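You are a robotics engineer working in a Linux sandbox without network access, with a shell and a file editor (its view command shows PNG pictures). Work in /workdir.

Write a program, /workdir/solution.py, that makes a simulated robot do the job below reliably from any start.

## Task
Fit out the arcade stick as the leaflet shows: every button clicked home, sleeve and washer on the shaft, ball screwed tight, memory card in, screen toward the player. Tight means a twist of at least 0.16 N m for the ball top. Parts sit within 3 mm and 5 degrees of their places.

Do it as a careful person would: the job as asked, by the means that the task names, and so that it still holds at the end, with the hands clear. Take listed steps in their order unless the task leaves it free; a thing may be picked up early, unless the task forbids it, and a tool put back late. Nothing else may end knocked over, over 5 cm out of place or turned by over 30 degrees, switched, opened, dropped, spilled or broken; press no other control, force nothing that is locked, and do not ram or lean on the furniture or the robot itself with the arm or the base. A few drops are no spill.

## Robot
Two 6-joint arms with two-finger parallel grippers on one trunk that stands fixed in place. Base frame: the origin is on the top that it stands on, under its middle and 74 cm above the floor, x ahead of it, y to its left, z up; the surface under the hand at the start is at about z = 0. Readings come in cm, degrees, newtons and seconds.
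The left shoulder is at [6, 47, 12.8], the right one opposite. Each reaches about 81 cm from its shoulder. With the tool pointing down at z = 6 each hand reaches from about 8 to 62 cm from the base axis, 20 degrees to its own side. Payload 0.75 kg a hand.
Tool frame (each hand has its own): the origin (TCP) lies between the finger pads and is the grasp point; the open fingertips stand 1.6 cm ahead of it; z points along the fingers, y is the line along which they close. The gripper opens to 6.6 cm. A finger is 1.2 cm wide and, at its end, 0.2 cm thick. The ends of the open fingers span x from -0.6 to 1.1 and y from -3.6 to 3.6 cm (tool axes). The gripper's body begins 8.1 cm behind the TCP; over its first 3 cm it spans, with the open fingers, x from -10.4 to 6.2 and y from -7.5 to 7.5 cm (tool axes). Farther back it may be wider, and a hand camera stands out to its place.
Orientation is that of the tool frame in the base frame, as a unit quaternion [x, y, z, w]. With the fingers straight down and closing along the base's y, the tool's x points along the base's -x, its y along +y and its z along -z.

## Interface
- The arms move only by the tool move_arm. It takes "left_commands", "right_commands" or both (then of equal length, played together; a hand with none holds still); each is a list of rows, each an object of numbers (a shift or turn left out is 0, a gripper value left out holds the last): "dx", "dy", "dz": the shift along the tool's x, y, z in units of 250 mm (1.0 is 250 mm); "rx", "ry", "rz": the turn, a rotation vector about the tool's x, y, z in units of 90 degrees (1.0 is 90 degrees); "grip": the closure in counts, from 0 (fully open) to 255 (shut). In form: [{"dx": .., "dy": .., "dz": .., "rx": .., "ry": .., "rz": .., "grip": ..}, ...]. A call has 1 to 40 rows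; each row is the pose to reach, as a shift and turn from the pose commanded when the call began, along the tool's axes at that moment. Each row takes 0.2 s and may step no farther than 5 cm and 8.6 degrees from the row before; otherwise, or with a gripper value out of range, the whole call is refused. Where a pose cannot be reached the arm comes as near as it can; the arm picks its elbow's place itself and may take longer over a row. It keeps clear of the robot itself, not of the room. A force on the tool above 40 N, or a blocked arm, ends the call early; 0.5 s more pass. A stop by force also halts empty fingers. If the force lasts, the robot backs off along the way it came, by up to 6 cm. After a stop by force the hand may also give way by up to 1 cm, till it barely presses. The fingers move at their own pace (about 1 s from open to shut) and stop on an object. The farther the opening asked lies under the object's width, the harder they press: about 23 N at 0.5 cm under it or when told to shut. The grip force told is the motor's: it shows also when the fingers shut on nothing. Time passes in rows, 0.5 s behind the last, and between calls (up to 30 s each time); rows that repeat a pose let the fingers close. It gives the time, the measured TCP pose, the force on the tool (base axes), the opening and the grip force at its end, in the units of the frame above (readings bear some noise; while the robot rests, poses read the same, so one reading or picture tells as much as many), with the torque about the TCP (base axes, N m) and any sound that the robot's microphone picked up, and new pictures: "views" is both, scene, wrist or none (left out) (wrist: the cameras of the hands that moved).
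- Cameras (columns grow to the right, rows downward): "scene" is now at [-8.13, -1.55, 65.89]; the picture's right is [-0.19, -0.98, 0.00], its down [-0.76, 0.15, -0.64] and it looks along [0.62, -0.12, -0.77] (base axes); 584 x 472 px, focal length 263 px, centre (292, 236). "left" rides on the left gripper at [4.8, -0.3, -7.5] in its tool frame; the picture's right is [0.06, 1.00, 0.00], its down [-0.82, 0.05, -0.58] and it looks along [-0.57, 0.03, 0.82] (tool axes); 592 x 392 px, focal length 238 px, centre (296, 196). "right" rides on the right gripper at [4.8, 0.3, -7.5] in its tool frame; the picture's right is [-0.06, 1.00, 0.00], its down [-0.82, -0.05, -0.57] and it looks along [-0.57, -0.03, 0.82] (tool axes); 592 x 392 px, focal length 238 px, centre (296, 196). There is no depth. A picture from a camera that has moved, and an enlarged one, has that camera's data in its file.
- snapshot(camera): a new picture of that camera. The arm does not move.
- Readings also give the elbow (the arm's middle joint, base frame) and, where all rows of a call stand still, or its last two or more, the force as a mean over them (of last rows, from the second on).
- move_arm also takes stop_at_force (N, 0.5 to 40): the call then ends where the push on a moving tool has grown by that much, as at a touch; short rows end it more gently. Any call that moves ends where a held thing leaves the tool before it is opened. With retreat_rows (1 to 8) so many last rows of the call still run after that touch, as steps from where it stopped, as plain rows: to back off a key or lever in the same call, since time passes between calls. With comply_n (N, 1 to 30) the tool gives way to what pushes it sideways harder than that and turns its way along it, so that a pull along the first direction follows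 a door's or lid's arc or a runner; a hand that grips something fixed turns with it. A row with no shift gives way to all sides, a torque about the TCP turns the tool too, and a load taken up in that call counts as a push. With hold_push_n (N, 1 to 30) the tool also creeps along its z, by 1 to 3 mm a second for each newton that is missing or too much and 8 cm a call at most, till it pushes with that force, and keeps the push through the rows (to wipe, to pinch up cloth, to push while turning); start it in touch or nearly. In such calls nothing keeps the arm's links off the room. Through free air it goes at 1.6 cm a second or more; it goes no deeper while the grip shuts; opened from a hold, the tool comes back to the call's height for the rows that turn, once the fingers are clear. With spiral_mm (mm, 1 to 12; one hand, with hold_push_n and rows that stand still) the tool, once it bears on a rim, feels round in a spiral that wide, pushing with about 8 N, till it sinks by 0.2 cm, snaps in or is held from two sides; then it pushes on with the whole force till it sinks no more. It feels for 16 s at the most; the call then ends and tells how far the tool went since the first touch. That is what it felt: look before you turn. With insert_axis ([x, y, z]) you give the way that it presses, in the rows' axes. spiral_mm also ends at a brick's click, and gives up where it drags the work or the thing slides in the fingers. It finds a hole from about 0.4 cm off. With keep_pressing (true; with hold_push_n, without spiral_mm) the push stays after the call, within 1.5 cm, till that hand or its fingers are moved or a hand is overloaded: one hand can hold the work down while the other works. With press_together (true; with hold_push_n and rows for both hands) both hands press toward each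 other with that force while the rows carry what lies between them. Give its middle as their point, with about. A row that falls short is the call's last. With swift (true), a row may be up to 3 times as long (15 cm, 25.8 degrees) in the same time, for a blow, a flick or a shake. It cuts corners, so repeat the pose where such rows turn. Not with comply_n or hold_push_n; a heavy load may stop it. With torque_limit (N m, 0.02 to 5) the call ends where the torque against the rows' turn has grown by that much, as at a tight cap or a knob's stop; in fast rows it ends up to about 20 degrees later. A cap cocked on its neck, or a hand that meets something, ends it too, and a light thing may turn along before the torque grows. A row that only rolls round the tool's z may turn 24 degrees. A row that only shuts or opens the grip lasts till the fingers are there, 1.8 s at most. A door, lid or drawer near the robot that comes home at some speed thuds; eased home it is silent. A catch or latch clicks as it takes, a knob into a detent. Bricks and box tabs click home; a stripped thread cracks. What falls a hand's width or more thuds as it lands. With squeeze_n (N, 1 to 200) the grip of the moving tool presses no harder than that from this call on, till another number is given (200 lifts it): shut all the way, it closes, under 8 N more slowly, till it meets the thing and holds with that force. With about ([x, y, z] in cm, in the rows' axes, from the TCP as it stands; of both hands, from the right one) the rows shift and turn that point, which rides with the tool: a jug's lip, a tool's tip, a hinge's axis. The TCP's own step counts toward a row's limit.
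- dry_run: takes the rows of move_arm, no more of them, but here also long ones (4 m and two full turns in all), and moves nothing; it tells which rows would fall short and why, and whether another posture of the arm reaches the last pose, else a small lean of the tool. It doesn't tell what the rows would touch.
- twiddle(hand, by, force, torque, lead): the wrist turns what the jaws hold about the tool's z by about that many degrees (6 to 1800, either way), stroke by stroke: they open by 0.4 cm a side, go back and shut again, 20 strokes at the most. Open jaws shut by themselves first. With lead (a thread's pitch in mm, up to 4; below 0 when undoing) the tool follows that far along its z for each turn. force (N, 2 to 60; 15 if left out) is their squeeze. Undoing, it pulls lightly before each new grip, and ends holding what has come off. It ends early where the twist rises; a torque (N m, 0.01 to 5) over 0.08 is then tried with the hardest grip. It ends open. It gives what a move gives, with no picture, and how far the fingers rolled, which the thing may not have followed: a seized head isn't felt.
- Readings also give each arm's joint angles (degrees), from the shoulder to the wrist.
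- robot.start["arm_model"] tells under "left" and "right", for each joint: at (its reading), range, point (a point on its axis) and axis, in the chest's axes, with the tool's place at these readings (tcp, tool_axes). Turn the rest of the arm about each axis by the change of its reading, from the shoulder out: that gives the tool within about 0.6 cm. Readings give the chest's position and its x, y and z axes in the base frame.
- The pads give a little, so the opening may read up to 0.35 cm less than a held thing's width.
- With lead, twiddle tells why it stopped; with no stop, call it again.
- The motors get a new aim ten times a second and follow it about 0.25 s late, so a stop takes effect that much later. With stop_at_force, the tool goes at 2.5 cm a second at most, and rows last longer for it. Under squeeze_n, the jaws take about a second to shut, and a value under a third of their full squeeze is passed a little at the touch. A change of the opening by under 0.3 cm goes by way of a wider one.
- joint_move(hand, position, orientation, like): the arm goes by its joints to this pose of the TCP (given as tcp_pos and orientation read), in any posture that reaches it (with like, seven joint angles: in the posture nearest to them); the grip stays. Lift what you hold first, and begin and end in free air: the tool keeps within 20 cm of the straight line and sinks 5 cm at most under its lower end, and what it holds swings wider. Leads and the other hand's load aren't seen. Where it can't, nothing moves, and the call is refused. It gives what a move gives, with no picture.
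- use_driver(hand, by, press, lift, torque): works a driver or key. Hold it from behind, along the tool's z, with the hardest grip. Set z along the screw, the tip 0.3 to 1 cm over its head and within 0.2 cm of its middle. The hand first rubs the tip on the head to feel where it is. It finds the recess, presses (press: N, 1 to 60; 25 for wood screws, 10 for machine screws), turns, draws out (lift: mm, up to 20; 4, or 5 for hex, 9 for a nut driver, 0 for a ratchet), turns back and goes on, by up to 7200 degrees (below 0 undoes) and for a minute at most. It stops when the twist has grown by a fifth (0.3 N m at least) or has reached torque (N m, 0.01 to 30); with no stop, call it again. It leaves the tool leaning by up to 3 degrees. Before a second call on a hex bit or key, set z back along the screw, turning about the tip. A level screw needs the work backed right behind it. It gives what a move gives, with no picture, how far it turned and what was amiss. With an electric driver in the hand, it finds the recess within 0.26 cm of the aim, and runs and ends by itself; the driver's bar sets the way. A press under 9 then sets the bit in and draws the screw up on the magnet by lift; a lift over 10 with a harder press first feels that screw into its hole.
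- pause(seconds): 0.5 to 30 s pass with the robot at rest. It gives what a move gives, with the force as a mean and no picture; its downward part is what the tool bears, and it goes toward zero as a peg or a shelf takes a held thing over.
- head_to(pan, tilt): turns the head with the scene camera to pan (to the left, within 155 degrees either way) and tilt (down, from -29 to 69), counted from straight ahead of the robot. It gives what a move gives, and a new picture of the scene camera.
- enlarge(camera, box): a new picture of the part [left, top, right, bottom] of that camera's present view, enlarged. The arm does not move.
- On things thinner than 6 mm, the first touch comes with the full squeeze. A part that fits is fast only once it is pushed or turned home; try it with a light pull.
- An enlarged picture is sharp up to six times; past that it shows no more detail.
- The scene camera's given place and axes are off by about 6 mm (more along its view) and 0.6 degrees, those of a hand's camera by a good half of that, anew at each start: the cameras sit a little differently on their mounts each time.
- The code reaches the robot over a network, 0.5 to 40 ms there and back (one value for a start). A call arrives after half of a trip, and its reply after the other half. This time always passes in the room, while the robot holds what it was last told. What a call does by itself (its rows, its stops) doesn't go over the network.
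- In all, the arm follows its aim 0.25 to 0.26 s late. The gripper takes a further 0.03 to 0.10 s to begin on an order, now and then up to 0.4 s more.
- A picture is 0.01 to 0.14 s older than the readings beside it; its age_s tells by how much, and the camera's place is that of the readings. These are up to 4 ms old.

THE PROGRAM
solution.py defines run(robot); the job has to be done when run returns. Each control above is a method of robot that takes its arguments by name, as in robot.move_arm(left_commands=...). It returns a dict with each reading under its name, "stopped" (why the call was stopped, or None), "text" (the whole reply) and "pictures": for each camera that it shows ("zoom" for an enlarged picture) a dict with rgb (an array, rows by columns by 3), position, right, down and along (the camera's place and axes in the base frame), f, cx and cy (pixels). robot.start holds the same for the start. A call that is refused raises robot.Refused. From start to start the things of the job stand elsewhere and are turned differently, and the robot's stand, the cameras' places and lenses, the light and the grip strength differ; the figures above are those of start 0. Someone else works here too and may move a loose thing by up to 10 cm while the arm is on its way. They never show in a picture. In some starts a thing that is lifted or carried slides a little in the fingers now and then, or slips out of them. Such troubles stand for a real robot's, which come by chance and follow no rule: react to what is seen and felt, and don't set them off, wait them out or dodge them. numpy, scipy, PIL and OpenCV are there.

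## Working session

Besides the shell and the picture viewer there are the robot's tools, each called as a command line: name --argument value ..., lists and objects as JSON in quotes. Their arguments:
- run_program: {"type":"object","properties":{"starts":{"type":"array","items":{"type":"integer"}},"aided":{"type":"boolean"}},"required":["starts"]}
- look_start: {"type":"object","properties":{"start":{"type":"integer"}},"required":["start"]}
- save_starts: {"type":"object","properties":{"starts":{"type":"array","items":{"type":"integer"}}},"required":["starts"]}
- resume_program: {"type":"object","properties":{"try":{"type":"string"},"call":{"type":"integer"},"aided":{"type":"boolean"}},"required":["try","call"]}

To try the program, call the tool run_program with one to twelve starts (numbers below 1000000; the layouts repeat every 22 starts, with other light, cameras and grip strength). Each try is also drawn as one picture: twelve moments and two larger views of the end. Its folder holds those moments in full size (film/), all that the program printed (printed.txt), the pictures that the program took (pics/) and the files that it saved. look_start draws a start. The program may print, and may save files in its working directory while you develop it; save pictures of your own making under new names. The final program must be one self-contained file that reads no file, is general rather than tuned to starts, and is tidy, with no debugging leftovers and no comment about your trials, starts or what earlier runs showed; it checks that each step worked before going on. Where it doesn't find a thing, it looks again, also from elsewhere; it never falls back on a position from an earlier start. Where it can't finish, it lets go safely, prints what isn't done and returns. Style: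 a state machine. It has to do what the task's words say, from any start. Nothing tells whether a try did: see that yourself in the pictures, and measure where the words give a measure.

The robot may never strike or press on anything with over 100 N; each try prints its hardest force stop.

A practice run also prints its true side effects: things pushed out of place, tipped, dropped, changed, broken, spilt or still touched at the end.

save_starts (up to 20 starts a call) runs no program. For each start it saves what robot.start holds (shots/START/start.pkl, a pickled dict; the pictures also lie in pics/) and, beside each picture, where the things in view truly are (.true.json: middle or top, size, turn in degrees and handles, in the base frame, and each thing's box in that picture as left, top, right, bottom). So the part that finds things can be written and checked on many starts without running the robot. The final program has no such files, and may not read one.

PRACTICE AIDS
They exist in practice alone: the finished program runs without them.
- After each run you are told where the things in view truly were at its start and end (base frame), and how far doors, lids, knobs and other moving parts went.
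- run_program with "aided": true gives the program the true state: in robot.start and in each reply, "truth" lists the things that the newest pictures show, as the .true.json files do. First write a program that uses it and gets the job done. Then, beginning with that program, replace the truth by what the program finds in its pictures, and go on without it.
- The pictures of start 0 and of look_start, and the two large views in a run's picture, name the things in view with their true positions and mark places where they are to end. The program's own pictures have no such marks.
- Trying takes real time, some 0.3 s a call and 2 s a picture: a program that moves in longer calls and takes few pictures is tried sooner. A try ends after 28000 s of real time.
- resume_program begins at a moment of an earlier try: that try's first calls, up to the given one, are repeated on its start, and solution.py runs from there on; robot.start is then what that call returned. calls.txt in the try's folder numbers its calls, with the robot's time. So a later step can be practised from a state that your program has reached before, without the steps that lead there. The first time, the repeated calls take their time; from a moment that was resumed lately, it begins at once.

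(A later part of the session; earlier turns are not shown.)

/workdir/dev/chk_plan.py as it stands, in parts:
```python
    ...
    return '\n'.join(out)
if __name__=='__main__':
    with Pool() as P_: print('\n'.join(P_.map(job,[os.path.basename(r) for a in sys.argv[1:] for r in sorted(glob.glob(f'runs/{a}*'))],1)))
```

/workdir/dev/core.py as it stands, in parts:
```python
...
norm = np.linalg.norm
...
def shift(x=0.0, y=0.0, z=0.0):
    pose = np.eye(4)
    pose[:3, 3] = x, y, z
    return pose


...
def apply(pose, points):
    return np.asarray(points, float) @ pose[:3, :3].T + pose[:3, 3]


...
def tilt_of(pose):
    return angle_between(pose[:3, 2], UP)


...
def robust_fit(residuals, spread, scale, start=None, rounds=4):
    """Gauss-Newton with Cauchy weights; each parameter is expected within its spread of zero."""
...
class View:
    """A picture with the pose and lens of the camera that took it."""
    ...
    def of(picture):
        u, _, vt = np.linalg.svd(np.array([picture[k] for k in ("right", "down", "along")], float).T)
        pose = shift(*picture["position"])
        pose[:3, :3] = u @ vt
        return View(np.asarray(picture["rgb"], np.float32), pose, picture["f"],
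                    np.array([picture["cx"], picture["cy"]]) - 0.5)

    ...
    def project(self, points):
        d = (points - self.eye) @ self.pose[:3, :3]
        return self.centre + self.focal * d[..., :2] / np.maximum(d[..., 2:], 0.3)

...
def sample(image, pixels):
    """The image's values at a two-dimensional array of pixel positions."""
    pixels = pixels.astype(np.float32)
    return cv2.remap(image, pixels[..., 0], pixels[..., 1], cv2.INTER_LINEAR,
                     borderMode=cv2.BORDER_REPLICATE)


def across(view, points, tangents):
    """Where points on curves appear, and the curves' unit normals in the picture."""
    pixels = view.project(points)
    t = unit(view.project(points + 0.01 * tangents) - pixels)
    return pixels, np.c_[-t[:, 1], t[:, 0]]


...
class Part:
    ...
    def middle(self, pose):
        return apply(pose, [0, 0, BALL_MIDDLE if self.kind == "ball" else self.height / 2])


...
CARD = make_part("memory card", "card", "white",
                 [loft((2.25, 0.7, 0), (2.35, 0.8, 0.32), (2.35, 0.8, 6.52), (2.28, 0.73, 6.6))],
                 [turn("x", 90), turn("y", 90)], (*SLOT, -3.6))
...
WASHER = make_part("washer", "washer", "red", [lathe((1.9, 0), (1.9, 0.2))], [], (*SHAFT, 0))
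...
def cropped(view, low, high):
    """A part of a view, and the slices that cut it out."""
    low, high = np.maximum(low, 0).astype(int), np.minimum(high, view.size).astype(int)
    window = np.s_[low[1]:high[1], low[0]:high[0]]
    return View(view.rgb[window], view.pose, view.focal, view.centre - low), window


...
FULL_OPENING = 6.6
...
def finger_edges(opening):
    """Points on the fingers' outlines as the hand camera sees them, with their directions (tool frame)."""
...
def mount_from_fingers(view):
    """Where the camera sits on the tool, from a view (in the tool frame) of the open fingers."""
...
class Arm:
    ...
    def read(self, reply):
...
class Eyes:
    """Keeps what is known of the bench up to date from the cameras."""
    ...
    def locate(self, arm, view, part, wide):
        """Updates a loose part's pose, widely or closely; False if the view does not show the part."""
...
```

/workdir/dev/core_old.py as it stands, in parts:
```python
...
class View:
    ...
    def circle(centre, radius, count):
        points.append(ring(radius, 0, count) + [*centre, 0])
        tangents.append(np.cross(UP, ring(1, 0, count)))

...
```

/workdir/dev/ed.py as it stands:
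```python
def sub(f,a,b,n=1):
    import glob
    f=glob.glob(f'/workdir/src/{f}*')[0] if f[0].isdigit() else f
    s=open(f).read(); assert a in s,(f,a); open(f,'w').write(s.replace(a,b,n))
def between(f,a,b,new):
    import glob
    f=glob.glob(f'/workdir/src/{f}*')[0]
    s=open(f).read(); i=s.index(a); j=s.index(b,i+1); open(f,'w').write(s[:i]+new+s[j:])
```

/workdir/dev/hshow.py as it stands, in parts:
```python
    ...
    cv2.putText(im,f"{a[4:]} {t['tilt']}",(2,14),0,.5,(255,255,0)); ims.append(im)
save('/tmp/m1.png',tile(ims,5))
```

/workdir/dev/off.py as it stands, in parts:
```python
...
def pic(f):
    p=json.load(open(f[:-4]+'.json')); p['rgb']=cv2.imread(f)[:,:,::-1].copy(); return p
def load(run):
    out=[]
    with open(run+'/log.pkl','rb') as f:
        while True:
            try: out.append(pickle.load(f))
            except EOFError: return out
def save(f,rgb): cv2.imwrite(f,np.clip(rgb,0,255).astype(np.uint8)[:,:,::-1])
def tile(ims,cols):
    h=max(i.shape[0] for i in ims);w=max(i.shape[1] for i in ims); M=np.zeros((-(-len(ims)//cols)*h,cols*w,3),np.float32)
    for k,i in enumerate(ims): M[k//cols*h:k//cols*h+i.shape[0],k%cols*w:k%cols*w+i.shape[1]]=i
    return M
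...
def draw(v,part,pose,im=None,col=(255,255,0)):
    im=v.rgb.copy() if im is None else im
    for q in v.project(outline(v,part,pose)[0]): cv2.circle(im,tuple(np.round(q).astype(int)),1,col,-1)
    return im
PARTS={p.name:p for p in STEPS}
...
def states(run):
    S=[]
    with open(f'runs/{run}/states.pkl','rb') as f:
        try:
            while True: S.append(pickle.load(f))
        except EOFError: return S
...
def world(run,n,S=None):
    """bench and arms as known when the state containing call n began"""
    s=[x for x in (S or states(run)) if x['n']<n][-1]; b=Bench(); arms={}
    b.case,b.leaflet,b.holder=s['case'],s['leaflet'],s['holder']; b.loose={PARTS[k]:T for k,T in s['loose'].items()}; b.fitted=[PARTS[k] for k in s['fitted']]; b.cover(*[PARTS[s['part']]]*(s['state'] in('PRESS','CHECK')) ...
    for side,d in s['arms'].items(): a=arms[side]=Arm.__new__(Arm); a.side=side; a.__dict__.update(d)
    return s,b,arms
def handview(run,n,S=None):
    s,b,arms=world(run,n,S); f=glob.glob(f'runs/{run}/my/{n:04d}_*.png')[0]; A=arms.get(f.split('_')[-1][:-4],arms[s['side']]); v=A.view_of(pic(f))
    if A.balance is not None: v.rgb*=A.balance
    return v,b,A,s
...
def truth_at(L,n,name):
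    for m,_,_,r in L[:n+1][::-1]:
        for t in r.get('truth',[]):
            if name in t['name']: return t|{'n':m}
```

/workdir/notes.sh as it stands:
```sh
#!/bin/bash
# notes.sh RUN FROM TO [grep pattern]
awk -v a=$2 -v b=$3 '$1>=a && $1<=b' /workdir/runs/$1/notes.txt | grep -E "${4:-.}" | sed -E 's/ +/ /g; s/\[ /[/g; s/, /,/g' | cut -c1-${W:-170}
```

```bash
cd /workdir && W=200 ./notes.sh 032_start31 115 240 | grep -v "  down\|press \[" | head -90; W=200 ./notes.sh 032_start31 460 500
```

```text
115 over_seat [-0.02 0.02 -0.07 -0.14 -0.06] 0.97
115 check -0.0695632613782684 [([28.4,-17.3,4.6],0.0,0)]
115 == CHOOSE green button right 159.1
115 choose 1.4 right 0.7 [13.74 -35.51 3. -8.57 5.15]
115 == GRASP green button right 159.1
117 locate True 0.72 0.77 [13.59 -36.04 -0.07 -0. 0. ] [([13.8,-35.9,1.5],-69.0,0)]
119 locate False 0 1.0 [13.48 -36.2 0.25 -0. -0. ] [([13.8,-35.9,1.5],-69.0,0)]
124 gripped [0.03 0.09 0.04 -1.59 1.38] 3.16 3.35 hold [-0.18 -0.04 3.09 0.33 -12.07]
126 held [-0.33 -0.2 3.14 -0.16 -14.49] 0.7 3.16
126 == CARRY green button right 176.2
126 carry 1.0 [24.98 -23.75 7.68 -12.25 7.97] [51.67 6.01 114.04 -1.38 74.52 -4.28]
128 held [-0.68 -0.13 3.11 -2.6 -23.3 ] 0.62 3.16
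128 == INSERT green button right 180.0
131 held [-0.53 -0.12 3.1 -2.31 -19.65] 0.52 3.16
132 aimed [-0.12 0.05 0.6 0.07 0.27]
133 lowered [0.03 -0.06 -0.32 -0.74 -1.13] [1.2 1. 0.4] [([25.3,-24.1,6.6],-72.0,10)]
134 down 0.0 0.38 [-0.1 -0.7 0.8]
134 == INSERT green button right 187.9
137 held [-0.73 -0.16 3.1 -2.01 -24.41] 0.53 3.16
141 aimed [-0.19 0.14 0.81 0.24 0.54]
142 lowered [-0.05 -0.02 -0.3 -0.94 -0.92] [-0.3 -0.2 0.3] [([25.2,-24.1,6.8],-71.0,14)]
143 down 0.0 0.3 [2. 3.1 2.2]
144 in True [-0.08 0.1 -0.48 0.31 0.46] [2. 3.1 2.2] [([25.3,-24.1,6.6],-72.0,12)]
146 == PRESS green button right 200.8
148 over_seat [-0.12 0.05 -0.16 -0.12 -0.39] 0.34
148 == CHECK green button right 203.0
150 over_seat [-0.13 0.04 -0.14 -0.22 -0.41] 0.31
150 check None [([25.5,-23.7,6.2],-61.0,37)]
150 == CHECK green button right 204.3
152 over_seat [-0.05 0.04 0.06 -0.22 -0.41] 0.41
152 check None [([25.5,-23.7,6.2],-61.0,37)]
152 == SURVEY green button right 207.3
159 survey True {'yellow': [41.1,-34.7,-0.0],'memory': [16.9,14.5,-0.1],'orange': [27.4,-46.7,-0.0],'pink b': [38.7,4.9,-0.0],'red bu': [13.4,-10.5,-0.1],'ball t': [25.0,0.4,-0.0],'sleeve': [7.5,8.0,0
159 == CHOOSE green button right 212.9
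159 choose 6.0 right 4.7 [25.62 -22.56 7.53 -18.57 7.43]
159 == GRASP green button right 212.9
161 locate True 0.84 0.8 [24.97 -24.53 4.82 -37.81 15.99] [([25.5,-23.7,6.2],-61.0,37)]
163 locate False 0 0.85 [24.92 -24.54 4.94 -37.73 15.16] [([25.5,-23.7,6.2],-61.0,37)]
166 gripped [-0.1 0.15 0.08 -0.13 0.45] 3.19 3.35 hold [1.12 -0.17 3.04 0.34 20.37]
168 held [1.11 -0.15 2.95 -1.42 19.28] 0.79 3.19
168 == CARRY green button right 237.1
168 carry 1.4 [24.89 -23.64 7.91 16.21 -10.54] [49.4 -14.06 137.66 4.12 37.29 -14.61]
170 held [1.11 -0.14 2.98 -2.43 18.82] 0.77 3.19
170 == INSERT green button right 240.5
173 held [1.12 -0.14 2.92 -2.18 17.48] 0.81 3.19
176 aimed [-0.12 0.11 0.91 1.28 1.37]
177 lowered [0.06 -0.03 -0.14 -0.07 -0.19] [1. 1.9 0.5] [([25.3,-24.2,6.7],-74.0,0)]
180 swept [-0.1 0.09 -0.19 0.18 0.28] [0.8 0.7 2.9] [([25.4,-24.2,6.6],-74.0,11)]
181 down 0.0 0.29 [1.2 2.2 2.9]
182 in True [-0.22 0.14 -0.31 0.48 0.63] [1.2 2.2 2.9] [([25.4,-24.1,6.5],-74.0,12)]
184 == PRESS green button right 263.6
186 over_seat [-0.12 0.05 0.15 -0.33 -0.56] 0.34
186 == CHECK green button right 265.4
188 over_seat [-0.12 0.03 -0.1 -0.27 -0.55] 0.41
188 check None [([25.5,-23.7,6.2],-68.0,33)]
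188 == CHECK green button right 266.8
190 over_seat [-0.04 0.04 0.04 -0.16 -0.42] 0.36
190 check None [([25.5,-23.7,6.2],-68.0,33)]
190 == SURVEY green button right 269.7
197 survey True {'yellow': [41.2,-34.7,-0.1],'memory': [16.9,14.5,-0.1],'orange': [27.4,-46.7,-0.0],'pink b': [38.8,4.9,-0.0],'red bu': [13.4,-10.5,-0.1],'ball t': [25.1,0.4,-0.0],'sleeve': [10.0,7.3,
197 == CHOOSE green button right 275.3
197 choose 5.5 right 4.6 [25.64 -22.62 7.6 -18.35 7.95]
197 == GRASP green button right 275.3
199 locate True 0.81 0.83 [24.93 -24.53 4.74 -36.15 17.08] [([25.5,-23.7,6.2],-68.0,33)]
201 locate False 0 0.81 [24.89 -24.5 4.91 -34.74 16.45] [([25.5,-23.7,6.2],-68.0,33)]
204 gripped [-0.07 0.19 0.04 -0.29 0.58] 3.19 3.34 hold [1.08 -0.16 3.04 0.31 17.93]
206 held [1.04 -0.17 3. -0.69 14.31] 0.77 3.19
206 == CARRY green button right 300.6
206 carry 1.0 [25.13 -23.46 7.85 9.85 -10.41] [52.39 -10.87 133.55 -3.23 43.21 8.3 ]
208 held [1.02 -0.16 2.99 -1.68 12.04] 0.81 3.19
208 == INSERT green button right 304.1
211 held [1.04 -0.15 2.97 -1.95 12.66] 0.83 3.19
213 aimed [-0.18 0.17 0.93 -0.27 -0.09]
214 lowered [0.05 0.02 -0.22 -1.44 -1.98] [-0.2 -0.7 -0.7] [([25.4,-24.1,6.6],-92.0,3)]
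215 down 0.0 0.13 [1.5 -0.2 -0.9]
216 in True [-0.08 0.05 -0.56 0.26 0.23] [1.5 -0.2 -0.9] [([25.4,-24.0,6.2],-93.0,0)]
218 == PRESS green button right 315.5
220 over_seat [-0.03 0.01 0.09 -0.22 -0.06] 0.97
227 == CHECK green button right 326.2
229 over_seat [-0.02 0.02 -0.06 -0.29 -0.02] 1.0
229 check -0.0627610579246678 [([25.4,-24.0,4.6],-94.0,0)]
229 == CHOOSE yellow button right 327.1
229 choose 0.0 right 0.0 [41.43 -34.59 3. 0. -0. ]
229 == GRASP yellow button right 327.1
231 locate True 0.92 0.91 [40.78 -35.04 -0.14 0. -0. ] [([41.4,-34.8,1.5],-36.0,0)]
233 locate False 0 0.96 [40.72 -35.03 -0.22 0. -0. ] [([41.4,-34.8,1.5],-36.0,0)]
236 gripped [0.04 0.08 0.13 -0.35 0.2 ] 3.16 3.35 hold [0.3 -0.05 3.21 -0.21 -0.34]
238 held [0.3 -0.22 3.17 -0.04 1.84] 0.74 3.16
238 == CARRY yellow button right 342.0
238 carry 0.1 [25.11 -20.2 7.68 1.14 -1.23] [54.75 0.87 119.3 -0.41 58.19 13.24]
460 over_seat [-0.01 0.05 -0.22 -0.09 -0.06] 0.73
460 check -0.22183790083501265 [([28.3,-7.0,6.6],-54.0,180)]
460 == CHOOSE washer right 668.2
460 choose 0.2 right 0.0 [18.6 5.3 2.92 0. -0. ]
460 == GRASP washer right 668.2
462 locate True 0.95 0.97 [18.4 5.25 1.93 0. 0. ] [([18.9,5.4,1.9],-85.0,0)]
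464 locate False 0 0.94 [18.38 5.22 1.86 -0. 0. ] [([18.9,5.4,1.9],-85.0,0)]
467 gripped [-0.08 -0.13 0.3 -0.34 0.15] 0.0 3.8 hold [0.1 -0.04 1.45 0.04 -0.37]
469 == CHOOSE washer right 686.2
469 choose 0.2 right 0.0 [18.46 5.46 3.01 0. -0. ]
469 == GRASP washer right 686.2
471 locate True 0.92 0.92 [18.6 5.15 1.9 -0. 0. ] [([19.1,5.3,1.9],-85.0,0)]
473 locate False 0 0.95 [18.56 5.09 1.84 -0. 0. ] [([19.1,5.3,1.9],-85.0,0)]
476 gripped [-0.04 -0.07 0.23 -0.25 0.26] 0.0 3.8 hold [0.16 -0.03 1.38 0.2 -0.3 ]
478 == CHOOSE washer right 700.8
478 choose 0.2 right 0.0 [18.61 5.33 2.99 0. -0. ]
478 == GRASP washer right 700.8
480 locate True 0.92 0.91 [18.78 5.12 1.9 -0. 0. ] [([19.2,5.3,1.9],-85.0,0)]
482 locate False 0 0.97 [18.74 5.1 1.92 -0. 0. ] [([19.2,5.3,1.9],-85.0,0)]
485 gripped [-0.08 -0.08 0.16 -0.73 0.33] 0.0 3.8 hold [0.14 -0.06 1.31 0.16 -0.78]
487 == CHOOSE washer right 715.7
487 choose 0.2 right 0.0 [18.8 5.35 3.07 0. -0. ]
487 == GRASP washer right 715.7
489 locate True 0.91 0.91 [18.99 5.09 1.9 -0. 0. ] [([19.4,5.2,1.9],-85.0,0)]
491 locate False 0 0.95 [18.95 5.03 1.84 -0. 0. ] [([19.4,5.2,1.9],-85.0,0)]
496 gripped [-0.05 0.06 0.27 -0.34 0.2 ] 0.0 3.8 hold [0.29 -0.06 1.42 0.12 -0.37]
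498 == CHOOSE washer right 732.0
498 choose 0.2 right 0.0 [19. 5.27 2.99 0. -0. ]
498 == GRASP washer right 732.0
500 locate True 0.91 0.94 [19.3 4.96 1.93 -0. 0. ] [([19.8,5.2,1.9],-85.0,0)]
```

```bash
cd /workdir && cat > dev/jumps.py <<'E'
"""beliefs of loose parts that are far from the truth"""
from off import *
for a in sys.argv[1:]:
  for r in sorted(glob.glob(f'runs/{a}*')):
    run=os.path.basename(r); L=load(r); last={}; prev=None
    for s in states(run):
        for k,T in s['loose'].items():
            t=truth_at(L,s['n'],k); m=PARTS[k].middle(T)
            if t and (k not in last or norm(last[k]-m)>0.01) and norm(m-t['centre'])>2.5: print(run,prev['n'],prev['state'],prev['part'],'->',k,m,round(tilt_of(T)),'true',t['centre'])
            last[k]=m
        prev=s
E
./py dev/jumps.py 032
```

```text
032_start22 188 GRASP red button -> ball top [ 43.56 -41.49   1.11] 0 true [47.7, -1.9, 1.6]
032_start22 323 EXAMINE memory card -> sleeve [10.3   5.59  1.04] 90 true [36.0, 13.1, 1.3]
032_start23 182 GRASP red button -> ball top [ 44.79 -15.45   1.18] 0 true [42.8, 0.7, 1.6]
032_start23 375 GRASP washer -> ball top [25.4   4.65  2.99] 0 true [42.8, 0.7, 1.6]
032_start24 179 GRASP red button -> ball top [ 21.59 -56.68   1.28] 0 true [20.5, -1.2, 1.6]
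032_start25 187 GRASP red button -> ball top [ 50.68 -38.49   1.45] 0 true [42.2, 4.4, 1.6]
032_start26 13 GRASP purple button -> sleeve [ 49.65 -16.45   0.08] 90 true [49.4, -2.7, 1.3]
032_start26 188 GRASP red button -> ball top [ 25.97 -29.29   1.29] 0 true [51.5, 12.8, 1.6]
032_start27 208 GRASP red button -> ball top [ 13.31 -29.89   1.28] 0 true [11.2, 2.7, 1.6]
032_start28 2 SURVEY purple button -> sleeve [ 45.6  -25.58   0.7 ] 90 true [19.3, -18.5, 1.3]
032_start28 212 GRASP red button -> ball top [ 40.37 -39.     1.49] 0 true [27.4, 10.1, 1.6]
032_start30 184 GRASP red button -> ball top [ 31.89 -49.94   1.32] 0 true [49.4, -9.2, 1.6]
032_start31 263 GRASP red button -> ball top [ 13.41 -10.68   1.35] 0 true [25.3, 0.1, 1.7]
032_start32 180 GRASP red button -> ball top [ 27.21 -38.03   1.37] 0 true [42.3, -6.8, 1.6]
032_start51 13 GRASP purple button -> sleeve [ 42.8  -32.98   0.86] 90 true [37.6, 7.8, 1.3]
032_start51 176 GRASP red button -> ball top [ 18.23 -37.63   1.25] 0 true [36.9, 13.8, 1.6]
```

```bash
cd /workdir && cat > /tmp/a.py <<'E'
from off import *
core.note=lambda *a:None
run='032_start31'; ims=[]
for n in (126,128,131,137):
    mount,hold,op,name=pickle.load(open(f'runs/{run}/my/{n:04d}.pkl','rb')); v=View.of(pic(glob.glob(f'runs/{run}/my/{n:04d}_*.png')[0])); v.pose=mount
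    ims.append(draw(v,PARTS[name],hold,(v.rgb/255)**.7*255))
for n in (462,464):
    v,b,A,s=handview(run,n); A.opening=6.6; Eyes(None,b).locate(A,v,WASHER,True); im=draw(v,WASHER,b.loose[WASHER],(v.rgb/255)**.7*255)
    w=replace(v,pose=A.mount)
    for q in w.project(finger_edges(load('runs/'+run)[n][3]['right_grip_width'] if 'right_grip_width' in load('runs/'+run)[n][3] else 6.6)[0][::3]): cv2.circle(im,tuple(np.round(q).astype(int)),1,(0,255,255),-1)
    ims.append(im)
save('/tmp/m1.png',tile(ims,2))
for n,name,kw,r in load('runs/'+run)[463:470]: print(n,name,r.get('right_tcp_pos'),r.get('right_force'),r.get('right_grip_width'),r['text'][-100:] if 'heard' in r['text'] else '')
E
rm -f /tmp/m?.png; ./py /tmp/a.py; grep calib runs/032_start31/notes.txt; grep -h -A4 "GRASP washer" runs/032_start{22,23,24,25,26,27,28,30,32,51}/notes.txt | grep -E "gripped|locate False" | sed -E 's/ +/ /g'
```

```text
463 move_arm [18.62, 5.82, 6.34] [0.7, 3.8, -0.1] 5.37 
464 snapshot None None None 
465 move_arm [18.75, 5.85, 4.64] [1.1, 5.2, 0.0] 5.37 
466 move_arm [18.7, 5.72, 4.21] [0.4, -0.7, -0.1] 5.37 
467 move_arm [18.68, 5.69, 4.5] [-0.3, -3.0, -0.8] 0.0 
468 move_arm [18.66, 5.66, 4.36] [0.8, 1.7, 0.0] 5.42 
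469 move_arm [18.59, 5.58, 7.72] [1.5, 3.7, 0.4] 5.42 
13 calib right [ 0.28  0.79  0.87 -0.15 -0.34 -4.44  0.12 -0.18 -0.04  0.05 -0.04 -0.29 -0.25  0.26] mount [ 5.19 -0.01 -8.1 ] res [0.03 0.02 0.03]
406 locate False 0 0.95 [24.43 -2.99 1.85 -0. 0. ] [([25.0, -3.0, 1.9], -89.0, 0)]
410 gripped [-0.06 -0.05 0.08 -0.59 0.3 ] 3.7 3.8 hold [ 0.16 -0.03 1.23 -0.04 -0.66]
379 locate False 0 0.95 [25.42 5.03 1.81 0. 0. ] [([25.4, 4.8, 1.9], -90.0, 0)]
384 gripped [-0.04 -0.05 0.11 -0.21 0.27] 3.69 3.8 hold [ 0.19 -0.04 1.26 0.26 -0.23]
362 locate False 0 0.94 [33.73 0.37 1.89 -0. 0. ] [([33.2, 0.6, 1.9], -84.0, 0)]
367 gripped [ 0.1 0.03 0.04 -0.67 0.09] 3.68 3.8 hold [ 0.31 0.08 1.19 -0.22 -0.64]
404 locate False 0 0.91 [15.22 7.24 1.84 -0. 0. ] [([15.2, 7.1, 1.9], -94.0, 0)]
407 gripped [ 0.03 -0.04 0.18 -0.17 -0.03] 3.65 3.8 hold [ 0.22 0.04 1.33 -0.07 -0.15]
384 locate False 0 0.98 [30.63 11.07 1.82 0. 0. ] [([30.4, 11.0, 1.9], -84.0, 0)]
387 gripped [-0.05 0.1 -0.14 0.56 0.39] 3.67 3.8 hold [ 0.13 -0.01 1.01 -0.07 -0.68]
384 locate False 0 0.94 [23.45 10.87 1.87 -0. 0. ] [([23.4, 10.6, 1.9], -94.0, 0)]
387 gripped [-0.17 -0.2 -0.13 -0.76 0.19] 3.65 3.8 hold [ 0. -0.13 1.06 0.04 9.21]
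394 locate False 0 0.86 [39.34 1.62 1.73 -0. 0. ] [([39.8, 1.6, 1.9], -86.0, 0)]
398 gripped [ 0.05 -0.14 -0. -0.64 0.14] 3.68 3.8 hold [ 0.15 0.11 1.17 -0.16 9.37]
392 locate False 0 0.77 [34.7 8.42 1.72 -0. 0. ] [([34.1, 9.0, 1.9], -98.0, 0)]
397 gripped [-0.05 -0.1 0.11 -0.36 0.1 ] 3.66 3.8 hold [ 0.21 0.01 1.29 -0.04 19.64]
391 locate False 0 1.0 [24.83 10.47 1.95 0. 0. ] [([25.1, 10.5, 1.9], -105.0, 0)]
394 gripped [-0.02 0.01 0.06 0.72 0.33] 3.59 3.8 hold [ 0.21 0. 1.21 0.09 -0.79]
356 locate False 0 0.89 [21.87 10.46 1.93 -0. 0. ] [([22.1, 10.2, 1.9], -95.0, 0)]
359 gripped [-0. -0.11 -0.03 -0.79 0.17] 3.63 3.8 hold [ 0.14 0.03 1.13 -0.08 9.19]
```

View /tmp/m1.png

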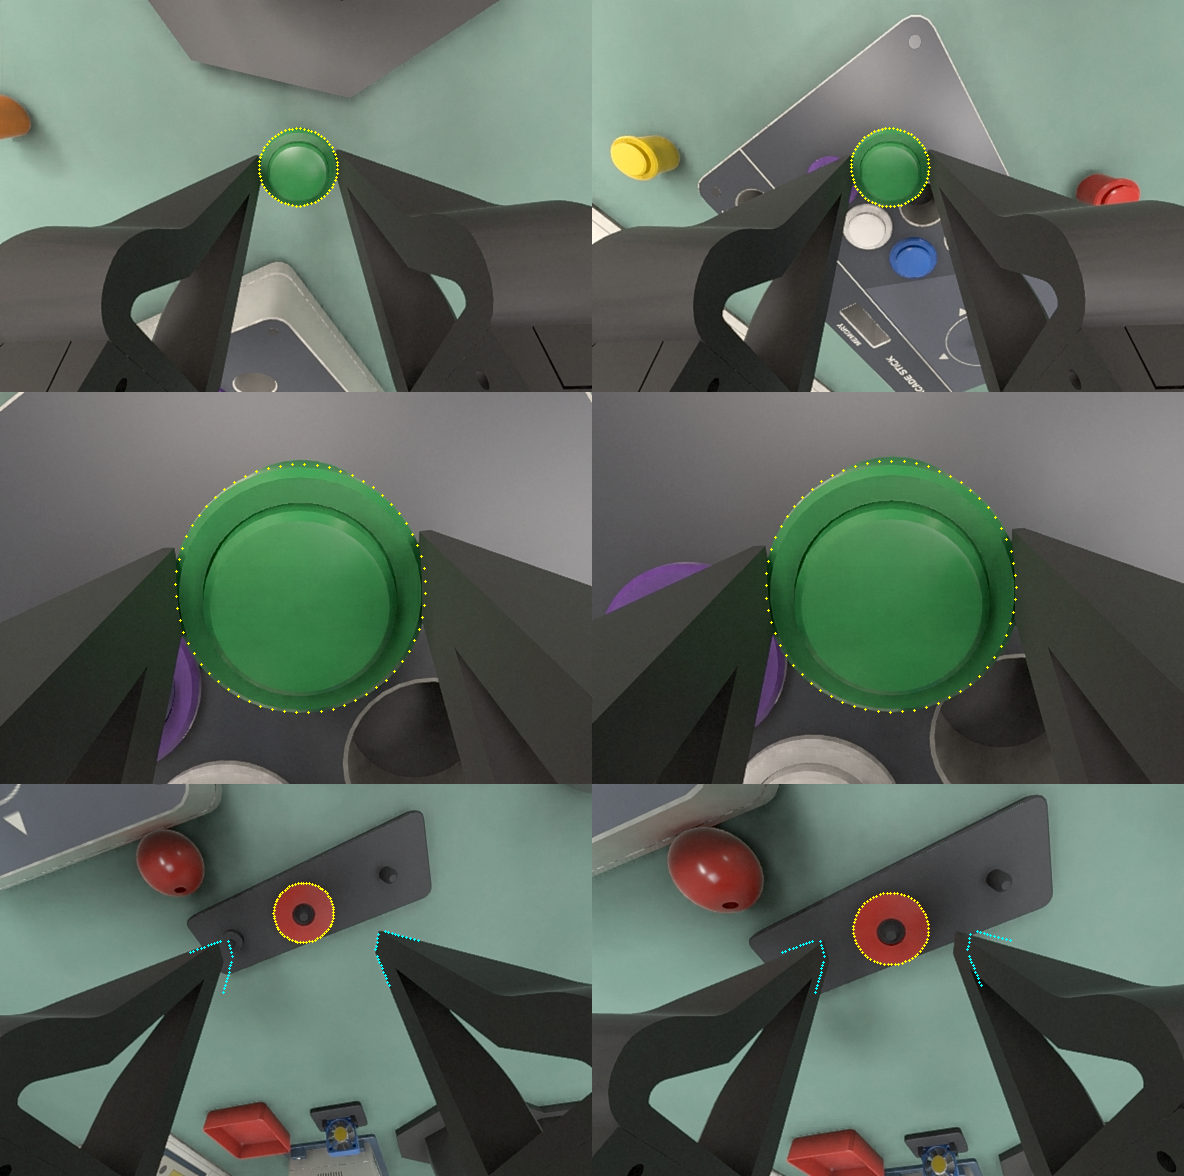

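```bash
cd /workdir && cat > dev/chk_mount.py <<'E'
from off import *
import re
core.note=lambda *a:None
def cases(pats):
  for a in pats:
    for r in sorted(glob.glob(f'runs/{a}*')):
        run=os.path.basename(r); N=open(r+'/notes.txt').read()
        for n,side in re.findall(r'(\d+) calib (\w+)',N):
            n=int(n); fs=[f for k in range(n-4,n+1) for f in glob.glob(f'{r}/my/{k:04d}_{side}.png')]
            s,b,arms=world(run,n); v=View.of(pic(fs[0])); v.pose=arms[side].given_mount; st=np.array([pic(f)['rgb'] for f in fs]).astype(np.float32); v.rgb=st.max(0)
            ys=[x['hold'] for x in states(run) if x['state']=='INSERT' and x['side']==side and 'button' in x['part']]
            yield run,side,v,st,np.median([apply(h,[0,0,2.3])[1] for h in ys]) if ys else np.nan
if __name__=='__main__':
  ims=[]
  for run,side,v,st,y in cases(sys.argv[1:]):
    m=mount_from_fingers(v); print(run,side,(m-v.pose)[:3,3],round(y,2))
    im=cv2.resize((v.rgb/255)**.6*255,None,fx=2,fy=2); w=replace(v,pose=m)
    for q in w.project(finger_edges(6.6)[0][::2]): cv2.circle(im,tuple(np.round(q*2+.5).astype(int)),1,(255,255,0),-1)
    im=im[240:440,330:850].copy(); cv2.putText(im,run+side,(2,14),0,.5,(255,255,0)); ims.append(im)
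  save('/tmp/m1.png',tile(ims,3))
E
rm -f /tmp/m?.png; ./py dev/chk_mount.py 032
```

```text
032_start22 right [ 0.29  0.09 -0.29] -0.04
032_start22 left [-0.41  0.04  0.25] nan
032_start23 right [-0.09 -0.29 -0.06] -0.02
032_start23 left [-0.53  0.27  0.7 ] nan
032_start24 right [-0.14 -0.51 -0.42] -0.03
032_start25 right [-0.19  0.21  0.02] -0.02
032_start25 left [-0.06 -0.16  0.37] nan
032_start26 right [ 0.28  0.16 -0.24] -0.01
032_start26 left [ 0.18 -0.1   0.37] nan
032_start27 right [-0.34  0.02  0.28] -0.03
032_start28 right [ 0.02 -0.17  0.12] -0.02
032_start28 left [-0.07  0.09  0.19] nan
032_start30 right [ 0.16  0.06 -0.64] -0.02
032_start30 left [-0.15  0.5   0.05] nan
032_start31 right [ 0.41 -0.23 -0.68] -0.23
032_start32 right [ 0.71  0.13 -0.18] -0.02
032_start32 left [0.02 0.08 0.1 ] nan
032_start51 right [-0.07 -0.15  0.1 ] -0.02
032_start51 left [ 0.43  0.12 -0.2 ] nan
```

View /tmp/m1.png

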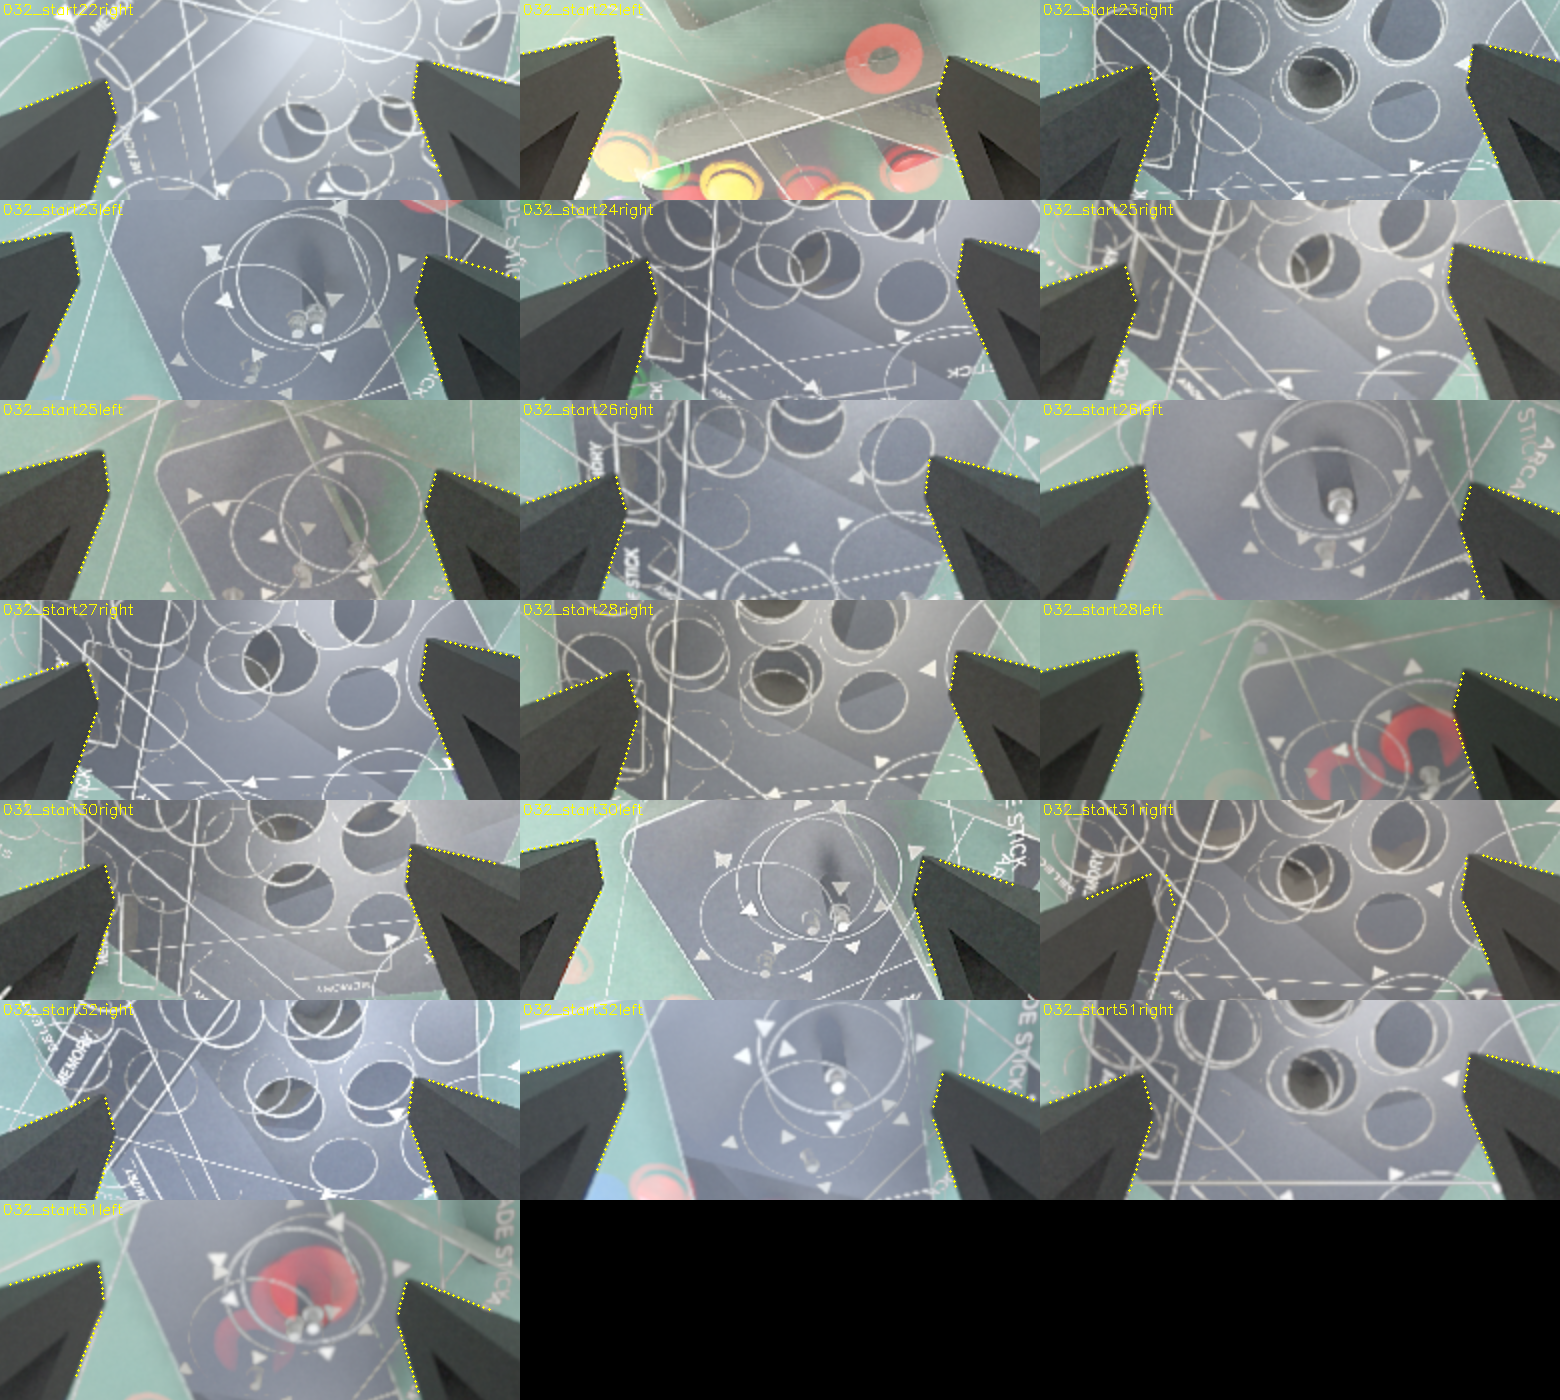

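```bash
cd /workdir && cat > /tmp/e.py <<'E'
from ed import *
between('40','def mount_from_fingers','class Blocked','''def mount_from_fingers(view):
    """Where the camera sits on the tool, from a view (in the tool frame) of the open fingers.

    Also gives the share of the worse finger's outline that agrees."""
    plain = cv2.morphologyEx(view.rgb.max(2), cv2.MORPH_OPEN, np.ones((4, 4)))
    coarse, light = (np.log(cv2.GaussianBlur(image, (0, 0), 0.7) + 80) for image in (plain, view.rgb[..., 1]))
    points, tangents = finger_edges(FULL_OPENING)
    offsets = np.random.default_rng(0).normal(0, 0.5, (20000, 1, 3))
    pixels, normals = view.project(points[::3] - offsets), across(view, points[::3], tangents[::3])[1]
    rise = sample(coarse, pixels + 3 * normals) - sample(coarse, pixels - 3 * normals)
    offset = offsets[np.tanh(rise / 0.2).mean(1).argmax(), 0]
    for reach in (5, 4, 3, 3):
        pixels, normals = across(view, points - offset, tangents)
        ticks = np.arange(-reach, reach + 0.1, 0.25)
        profile = sample(light, pixels[:, None] + normals[:, None] * ticks[:, None])
        dark = profile[:, :-8] < profile.min(1, keepdims=True) + 0.3
        rise = (profile[:, 8:] - profile[:, :-8]) * dark
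        targets, found = pixels + normals * ticks[rise.argmax(1) + 4, None], rise.max(1) > 0.1

        def residuals(x):
            return ((view.project(points - x) - targets) * normals).sum(1)

        offset = robust_fit(lambda x: residuals(x)[found], [1.0] * 3, reach / 6, offset)
    return shift(*offset) @ view.pose, (found & (np.abs(residuals(offset)) < 1)).reshape(2, -1).mean(1).min()


''')
E
./py /tmp/e.py; cat > /tmp/a.py <<'E'
from chk_mount import *
ims=[]
for run,side,v,st,y in cases(['027','031','032']):
    m,s=mount_from_fingers(v); s0=pic(f'runs/{run}/my/0000_{side}.png')['rgb'].astype(np.float32)
    w=replace(v,rgb=np.maximum(v.rgb,s0)); m2,s2=mount_from_fingers(w); m3,s3=mount_from_fingers(replace(v,rgb=s0))
    print(run,side,(m2-v.pose)[:3,3],round(s2,2),'| shots',(m-m2)[:3,3],round(s,2),'| start',(m3-m2)[:3,3],round(s3,2))
E
./py /tmp/a.py
```

```text
027_start0 right [ 0.01  0.41 -0.35] 0.92 | shots [ 0.    0.   -0.01] 0.95 | start [ 0.   -0.   -0.01] 0.95
027_start0 left [ 0.18 -0.24  0.52] 0.88 | shots [ 0.  0. -0.] 0.92 | start [ 0.   -0.   -0.01] 0.91
027_start10 right [ 0.1  -0.19  0.14] 0.66 | shots [0.01 0.   0.02] 0.78 | start [0.01 0.   0.03] 0.78
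027_start10 left [ 0.23  0.37 -0.55] 1.0 | shots [ 0.    0.   -0.01] 0.97 | start [ 0.   -0.   -0.01] 0.99
027_start2 right [-0.13 -0.3  -0.05] 1.0 | shots [ 0.01 -0.   -0.02] 0.92 | start [-0.    0.    0.01] 0.88
027_start29 right [0.05 0.37 0.07] 0.78 | shots [-0.    0.   -0.01] 0.78 | start [ 0.05 -0.03 -0.13] 0.59
027_start29 left [-0.5  -0.28  0.5 ] 0.89 | shots [ 0.    0.   -0.01] 0.97 | start [ 0.07 -0.07 -0.22] 0.66
027_start4 right [ 0.56 -0.07 -0.08] 0.96 | shots [ 0.01 -0.   -0.03] 1.0 | start [ 0. -0.  0.] 0.99
027_start4 left [0.14 0.37 0.4 ] 0.92 | shots [ 0.    0.   -0.01] 0.92 | start [-0.   -0.   -0.01] 0.86
027_start6 right [-0.38  0.03  0.23] 0.61 | shots [ 0.01 -0.01 -0.03] 0.73 | start [ 0.    0.01 -0.04] 0.59
027_start8 right [-0.13  0.09  0.26] 1.0 | shots [ 0.01 -0.   -0.02] 0.86 | start [-0.    0.    0.01] 1.0
027_start8 left [-0.03  0.36 -0.21] 0.78 | shots [0. 0. 0.] 0.91 | start [ 0.01 -0.01 -0.02] 0.74
027_start9 right [ 0.28 -0.04 -0.49] 1.0 | shots [ 0.   -0.   -0.02] 0.96 | start [-0. -0.  0.] 0.89
031_start1 right [-0.68 -0.01  0.66] 0.81 | shots [ 0.01  0.   -0.01] 0.66 | start [-0. -0. -0.] 0.86
031_start1 left [-0.06  0.05  0.33] 1.0 | shots [-0.   -0.   -0.02] 0.72 | start [ 0. -0.  0.] 0.85
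031_start10 right [ 0.1  -0.19  0.16] 0.7 | shots [0.01 0.   0.01] 0.7 | start [0.   0.   0.01] 0.78
031_start10 left [ 0.23  0.37 -0.55] 1.0 | shots [ 0.    0.   -0.01] 1.0 | start [ 0. -0. -0.] 0.99
031_start3 right [-0.13 -0.3   0.61] 1.0 | shots [ 0.   -0.   -0.01] 0.88 | start [-0. -0.  0.] 0.97
031_start3 left [-0.45  0.22  0.76] 1.0 | shots [-0.  0. -0.] 1.0 | start [ 0. -0. -0.] 0.86
031_start5 right [-0.28 -0.32  0.09] 0.99 | shots [ 0.01  0.   -0.03] 0.89 | start [ 0.   -0.   -0.01] 0.91
031_start5 left [0.27 0.05 0.34] 0.91 | shots [ 0.    0.   -0.01] 0.93 | start [-0.  0.  0.] 0.95
031_start6 right [-0.38  0.03  0.23] 0.73 | shots [ 0.01 -0.01 -0.04] 0.66 | start [ 0.    0.01 -0.04] 0.59
031_start6 left [-0.18  0.1   0.45] 1.0 | shots [ 0.  0. -0.] 0.99 | start [ 0. -0. -0.] 0.99
031_start7 right [-0.38 -0.06  0.26] 0.64 | shots [-0.    0.   -0.01] 0.65 | start [ 0.   -0.   -0.01] 0.59
031_start7 left [-0.01  0.2  -0.16] 0.99 | shots [0. 0. 0.] 0.95 | start [ 0.   -0.    0.02] 0.66
032_start22 right [ 0.28  0.09 -0.25] 1.0 | shots [ 0.01  0.   -0.05] 0.99 | start [-0. -0.  0.] 0.97
032_start22 left [-0.41  0.04  0.25] 1.0 | shots [-0. -0.  0.] 1.0 | start [ 0.   -0.   -0.01] 1.0
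032_start23 right [-0.1  -0.28 -0.04] 1.0 | shots [ 0.   -0.   -0.01] 0.95 | start [0. 0. 0.] 0.93
032_start23 left [-0.52  0.27  0.72] 1.0 | shots [-0.   -0.   -0.02] 0.72 | start [ 0.  0. -0.] 0.96
032_start24 right [-0.14 -0.51 -0.41] 1.0 | shots [ 0.   -0.   -0.01] 0.85 | start [-0.  0. -0.] 0.97
032_start25 right [-0.19  0.2   0.02] 0.92 | shots [ 0.    0.01 -0.01] 0.89 | start [ 0. -0.  0.] 0.95
032_start25 left [-0.06 -0.16  0.38] 0.99 | shots [ 0.    0.   -0.01] 1.0 | start [ 0.   -0.   -0.01] 0.99
032_start26 right [ 0.28  0.16 -0.24] 1.0 | shots [ 0.   -0.   -0.01] 0.99 | start [0. 0. 0.] 0.91
032_start26 left [ 0.17 -0.1   0.4 ] 0.82 | shots [ 0.01  0.01 -0.03] 0.97 | start [-0. -0. -0.] 0.84
032_start27 right [-0.34  0.01  0.3 ] 0.69 | shots [ 0.01  0.   -0.01] 0.73 | start [ 0.  0. -0.] 0.68
032_start28 right [ 0.02 -0.17  0.14] 1.0 | shots [ 0.   -0.01 -0.02] 0.89 | start [ 0.    0.   -0.01] 0.95
032_start28 left [-0.07  0.09  0.19] 1.0 | shots [-0. -0.  0.] 1.0 | start [ 0.   -0.   -0.01] 1.0
032_start30 right [ 0.16  0.06 -0.62] 1.0 | shots [ 0.01 -0.   -0.02] 0.93 | start [-0.  0. -0.] 0.99
032_start30 left [-0.15  0.5   0.05] 0.85 | shots [ 0.  0. -0.] 0.84 | start [ 0.01 -0.   -0.01] 0.88
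032_start31 right [ 0.11 -0.03  0.04] 0.65 | shots [ 0.01 -0.   -0.04] 0.62 | start [0.   0.   0.01] 0.66
032_start32 right [ 0.71  0.14 -0.17] 0.96 | shots [ 0.   -0.   -0.01] 0.84 | start [ 0.01  0.   -0.  ] 0.85
032_start32 left [0.02 0.08 0.1 ] 1.0 | shots [-0.  0.  0.] 0.97 | start [ 0.  0. -0.] 1.0
032_start51 right [-0.08 -0.15  0.13] 1.0 | shots [ 0.01  0.   -0.04] 0.95 | start [ 0. -0.  0.] 0.99
032_start51 left [ 0.42  0.12 -0.18] 0.95 | shots [ 0.01  0.   -0.02] 0.97 | start [ 0.   -0.   -0.01] 0.72
```

```bash
cd /workdir && cat > dev/chk_held.py <<'E'
import sys,glob,re,numpy as np
np.set_printoptions(suppress=True,precision=2,linewidth=200)
num=lambda s:np.array(list(map(float,re.findall(r'-?\d+\.?\d*',s))))
for a in sys.argv[1:]:
  for r in sorted(glob.glob(f'runs/{a}*')):
    g=None
    for l in open(r+'/notes.txt'):
        if ' == ' in l: part=l.split()[3]
        elif ' gripped ' in l: g=num(l.split('hold')[1]); H=[]; n=l.split()[0]
        elif ' held ' in l and g is not None: H.append(num(l.split('held')[1]))
        elif ' lowered ' in l and g is not None:
            t=num(l)[-1]; t=min(t,180-t)
            if g[4]<-5 or t>3 or max(np.abs((h[:5]-g)*[1,1,1,.07,.07]).max() for h in H)>.35 or H[-1][5]<.6: print(r[5:],n,part,'g',g[[0,2,4]],*[h[[0,2,4,5]] for h in H],'true',t)
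            g=None
E
python3 dev/chk_held.py 027 032 | sed -E 's/ +/ /g; s/\[ /[/g'
```

```text
027_start0 23 purple g [-0.11 3.12 -11.09] [-0.1 3.15 -10.66 0.85] [-0.1 3.09 -11.77 0.71] [-0.08 3.1 -11.04 0.95] true 2.0
027_start2 121 green g [0.06 3.31 -0.26] [0.1 3.16 5.33 0.71] [0.06 3.15 5.37 0.76] [0.1 3.14 8.21 0.72] true 7.0
027_start2 153 yellow g [-0.13 3.12 -9.88] [-0.13 3.12 -9.82 0.82] [-0.17 3.09 -9.58 0.75] [-0.14 3.01 -9.29 0.98] true 2.0
027_start2 186 red g [0.03 3.17 -10.23] [-0.06 3.15 -12.78 0.91] [-0.09 3.12 -14.11 0.72] [0.07 3.02 -10.84 0.88] true 2.0
027_start29 478 washer g [0.37 1.75 -0.1 ] [0.31 1.74 -0.08 0.83] [0.32 1.71 0.56 0.8 ] [0.34 1.69 -0.83 0.8 ] true 6.0
027_start6 91 blue g [-0.08 3.17 -11.2 ] [-0.16 3.16 -12.7 0.89] [-0.22 3.16 -14.65 0.8 ] [-0.07 3.02 -11.54 0.92] true 1.0
027_start6 122 green g [0.22 3.14 -0.78] [0.3 2.88 0.52 0.75] [0.34 2.79 -0.75 0.84] [0.33 2.8 -0.47 0.82] true 2.0
027_start6 280 memory g [0.14 6.09 -0.18] [0.24 6.16 0.97 0.67] [0.26 6.14 1.36 0.53] [0.24 6.12 0.97 0.59] true 1.0
027_start9 118 green g [-0.16 3.07 -11.13] [-0.16 3.08 -11.2 0.85] [-0.13 3.07 -11.19 0.7 ] [-0.09 2.96 -11.17 0.86] true 1.0
032_start22 22 purple g [-0.21 3.08 -11.72] [-0.26 3.07 -11.55 0.78] [-0.22 2.98 -11.87 0.68] [-0.21 2.96 -11.67 0.94] true 2.0
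032_start23 223 pink g [-0.3 3.11 -11.88] [-0.3 3.14 -11.82 0.76] [-0.3 3.14 -11.95 0.67] [-0.25 3.01 -11.93 0.85] true 1.0
032_start24 116 green g [0.26 3.23 0.34] [0.56 2.92 1.55 0.71] [0.57 2.84 0.1 0.87] [0.56 2.84 0.05 0.74] true 2.0
032_start24 148 yellow g [-0.2 3.34 -10.09] [-0.15 3.26 -10.3 0.89] [-0.06 3.14 -9.67 0.68] [-0.05 3.07 -9.54 0.97] true 2.0
032_start25 377 sleeve g [-0.87 2.39 -37.4 ] [-0.7 2.32 -36.42 0.91] [-0.62 2.17 -37.39 0.64] [-0.73 2.32 -37.19 0.88] true 1.0
032_start27 355 sleeve g [0.26 2.61 -0.62] [0.33 2.53 -0.88 0.84] [0.34 2.47 -1.66 0.81] [0.45 2.15 -4.17 0.69] true 4.0
032_start27 387 washer g [0. 1.06 9.21] [0.03 1.09 9.13 0.98] [0.02 1.1 8.86 0.91] [0.04 1.07 8.93 0.92] true 11.0
032_start28 122 blue g [-0.19 3.14 -11.07] [-0.19 3.11 -11.09 0.86] [-0.2 3.15 -11.43 0.69] [-0.08 3. -9.43 0.95] true 1.0
032_start30 397 washer g [0.21 1.29 19.64] [0.24 1.26 19.35 0.97] [0.22 1.28 18.66 0.97] [0.25 1.24 19.16 0.91] true 5.0
032_start31 124 green g [-0.18 3.09 -12.07] [-0.33 3.14 -14.49 0.7 ] [-0.68 3.11 -23.3 0.62] [-0.53 3.1 -19.65 0.52] true 10.0
032_start31 204 green g [1.08 3.04 17.93] [1.04 3. 14.31 0.77] [1.02 2.99 12.04 0.81] [1.04 2.97 12.66 0.83] true 3.0
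032_start32 361 sleeve g [0.52 2.6 9.72] [0.7 2.28 19.2 0.66] [0.59 2.51 13.56 0.7 ] [0.84 1.74 9.46 0.91] true 1.0
032_start51 399 ball g [0.01 2.03 -0.42] [0.01 1.81 -0.42 0.69] [0.16 1.63 -0.42 0.53] [0.17 1.55 -0.42 0.83] true 0.0
```

```bash
cd /workdir && cat > dev/heldshow.py <<'E'
from off import *
ims=[]
for a in sys.argv[1:]:
    run,n=a.split(':'); n=int(n)
    for f in [f for f in sorted(glob.glob(f'runs/{run}/my/*.pkl')) if int(f[-8:-4])>=n][:3]:
        mount,hold,op,name=pickle.load(open(f,'rb')); v=View.of(pic(glob.glob(f[:-4]+'_*.png')[0])); v.pose=mount; p=PARTS[name]
        c=p.middle(hold); q=v.project(c); h=(2.6 if p is not CARD else 5)*v.focal/norm(c-v.eye); w,_=cropped(v,q-h,q+h); z=160/h; w=View(cv2.resize(w.rgb,None,fx=z,fy=z),w.pose,w.focal*z,(w.centre+.5)*z-.5)
        ims.append(draw(w,p,hold,(w.rgb/255)**.7*255))
save('/tmp/m1.png',tile(ims,3 if len(ims)<7 else 6))
E
rm -f /tmp/m?.png; ./py dev/heldshow.py 027_start2:121 032_start24:116 032_start27:355 032_start32:361 032_start51:399 032_start27:387
```

```text
(no output)
```

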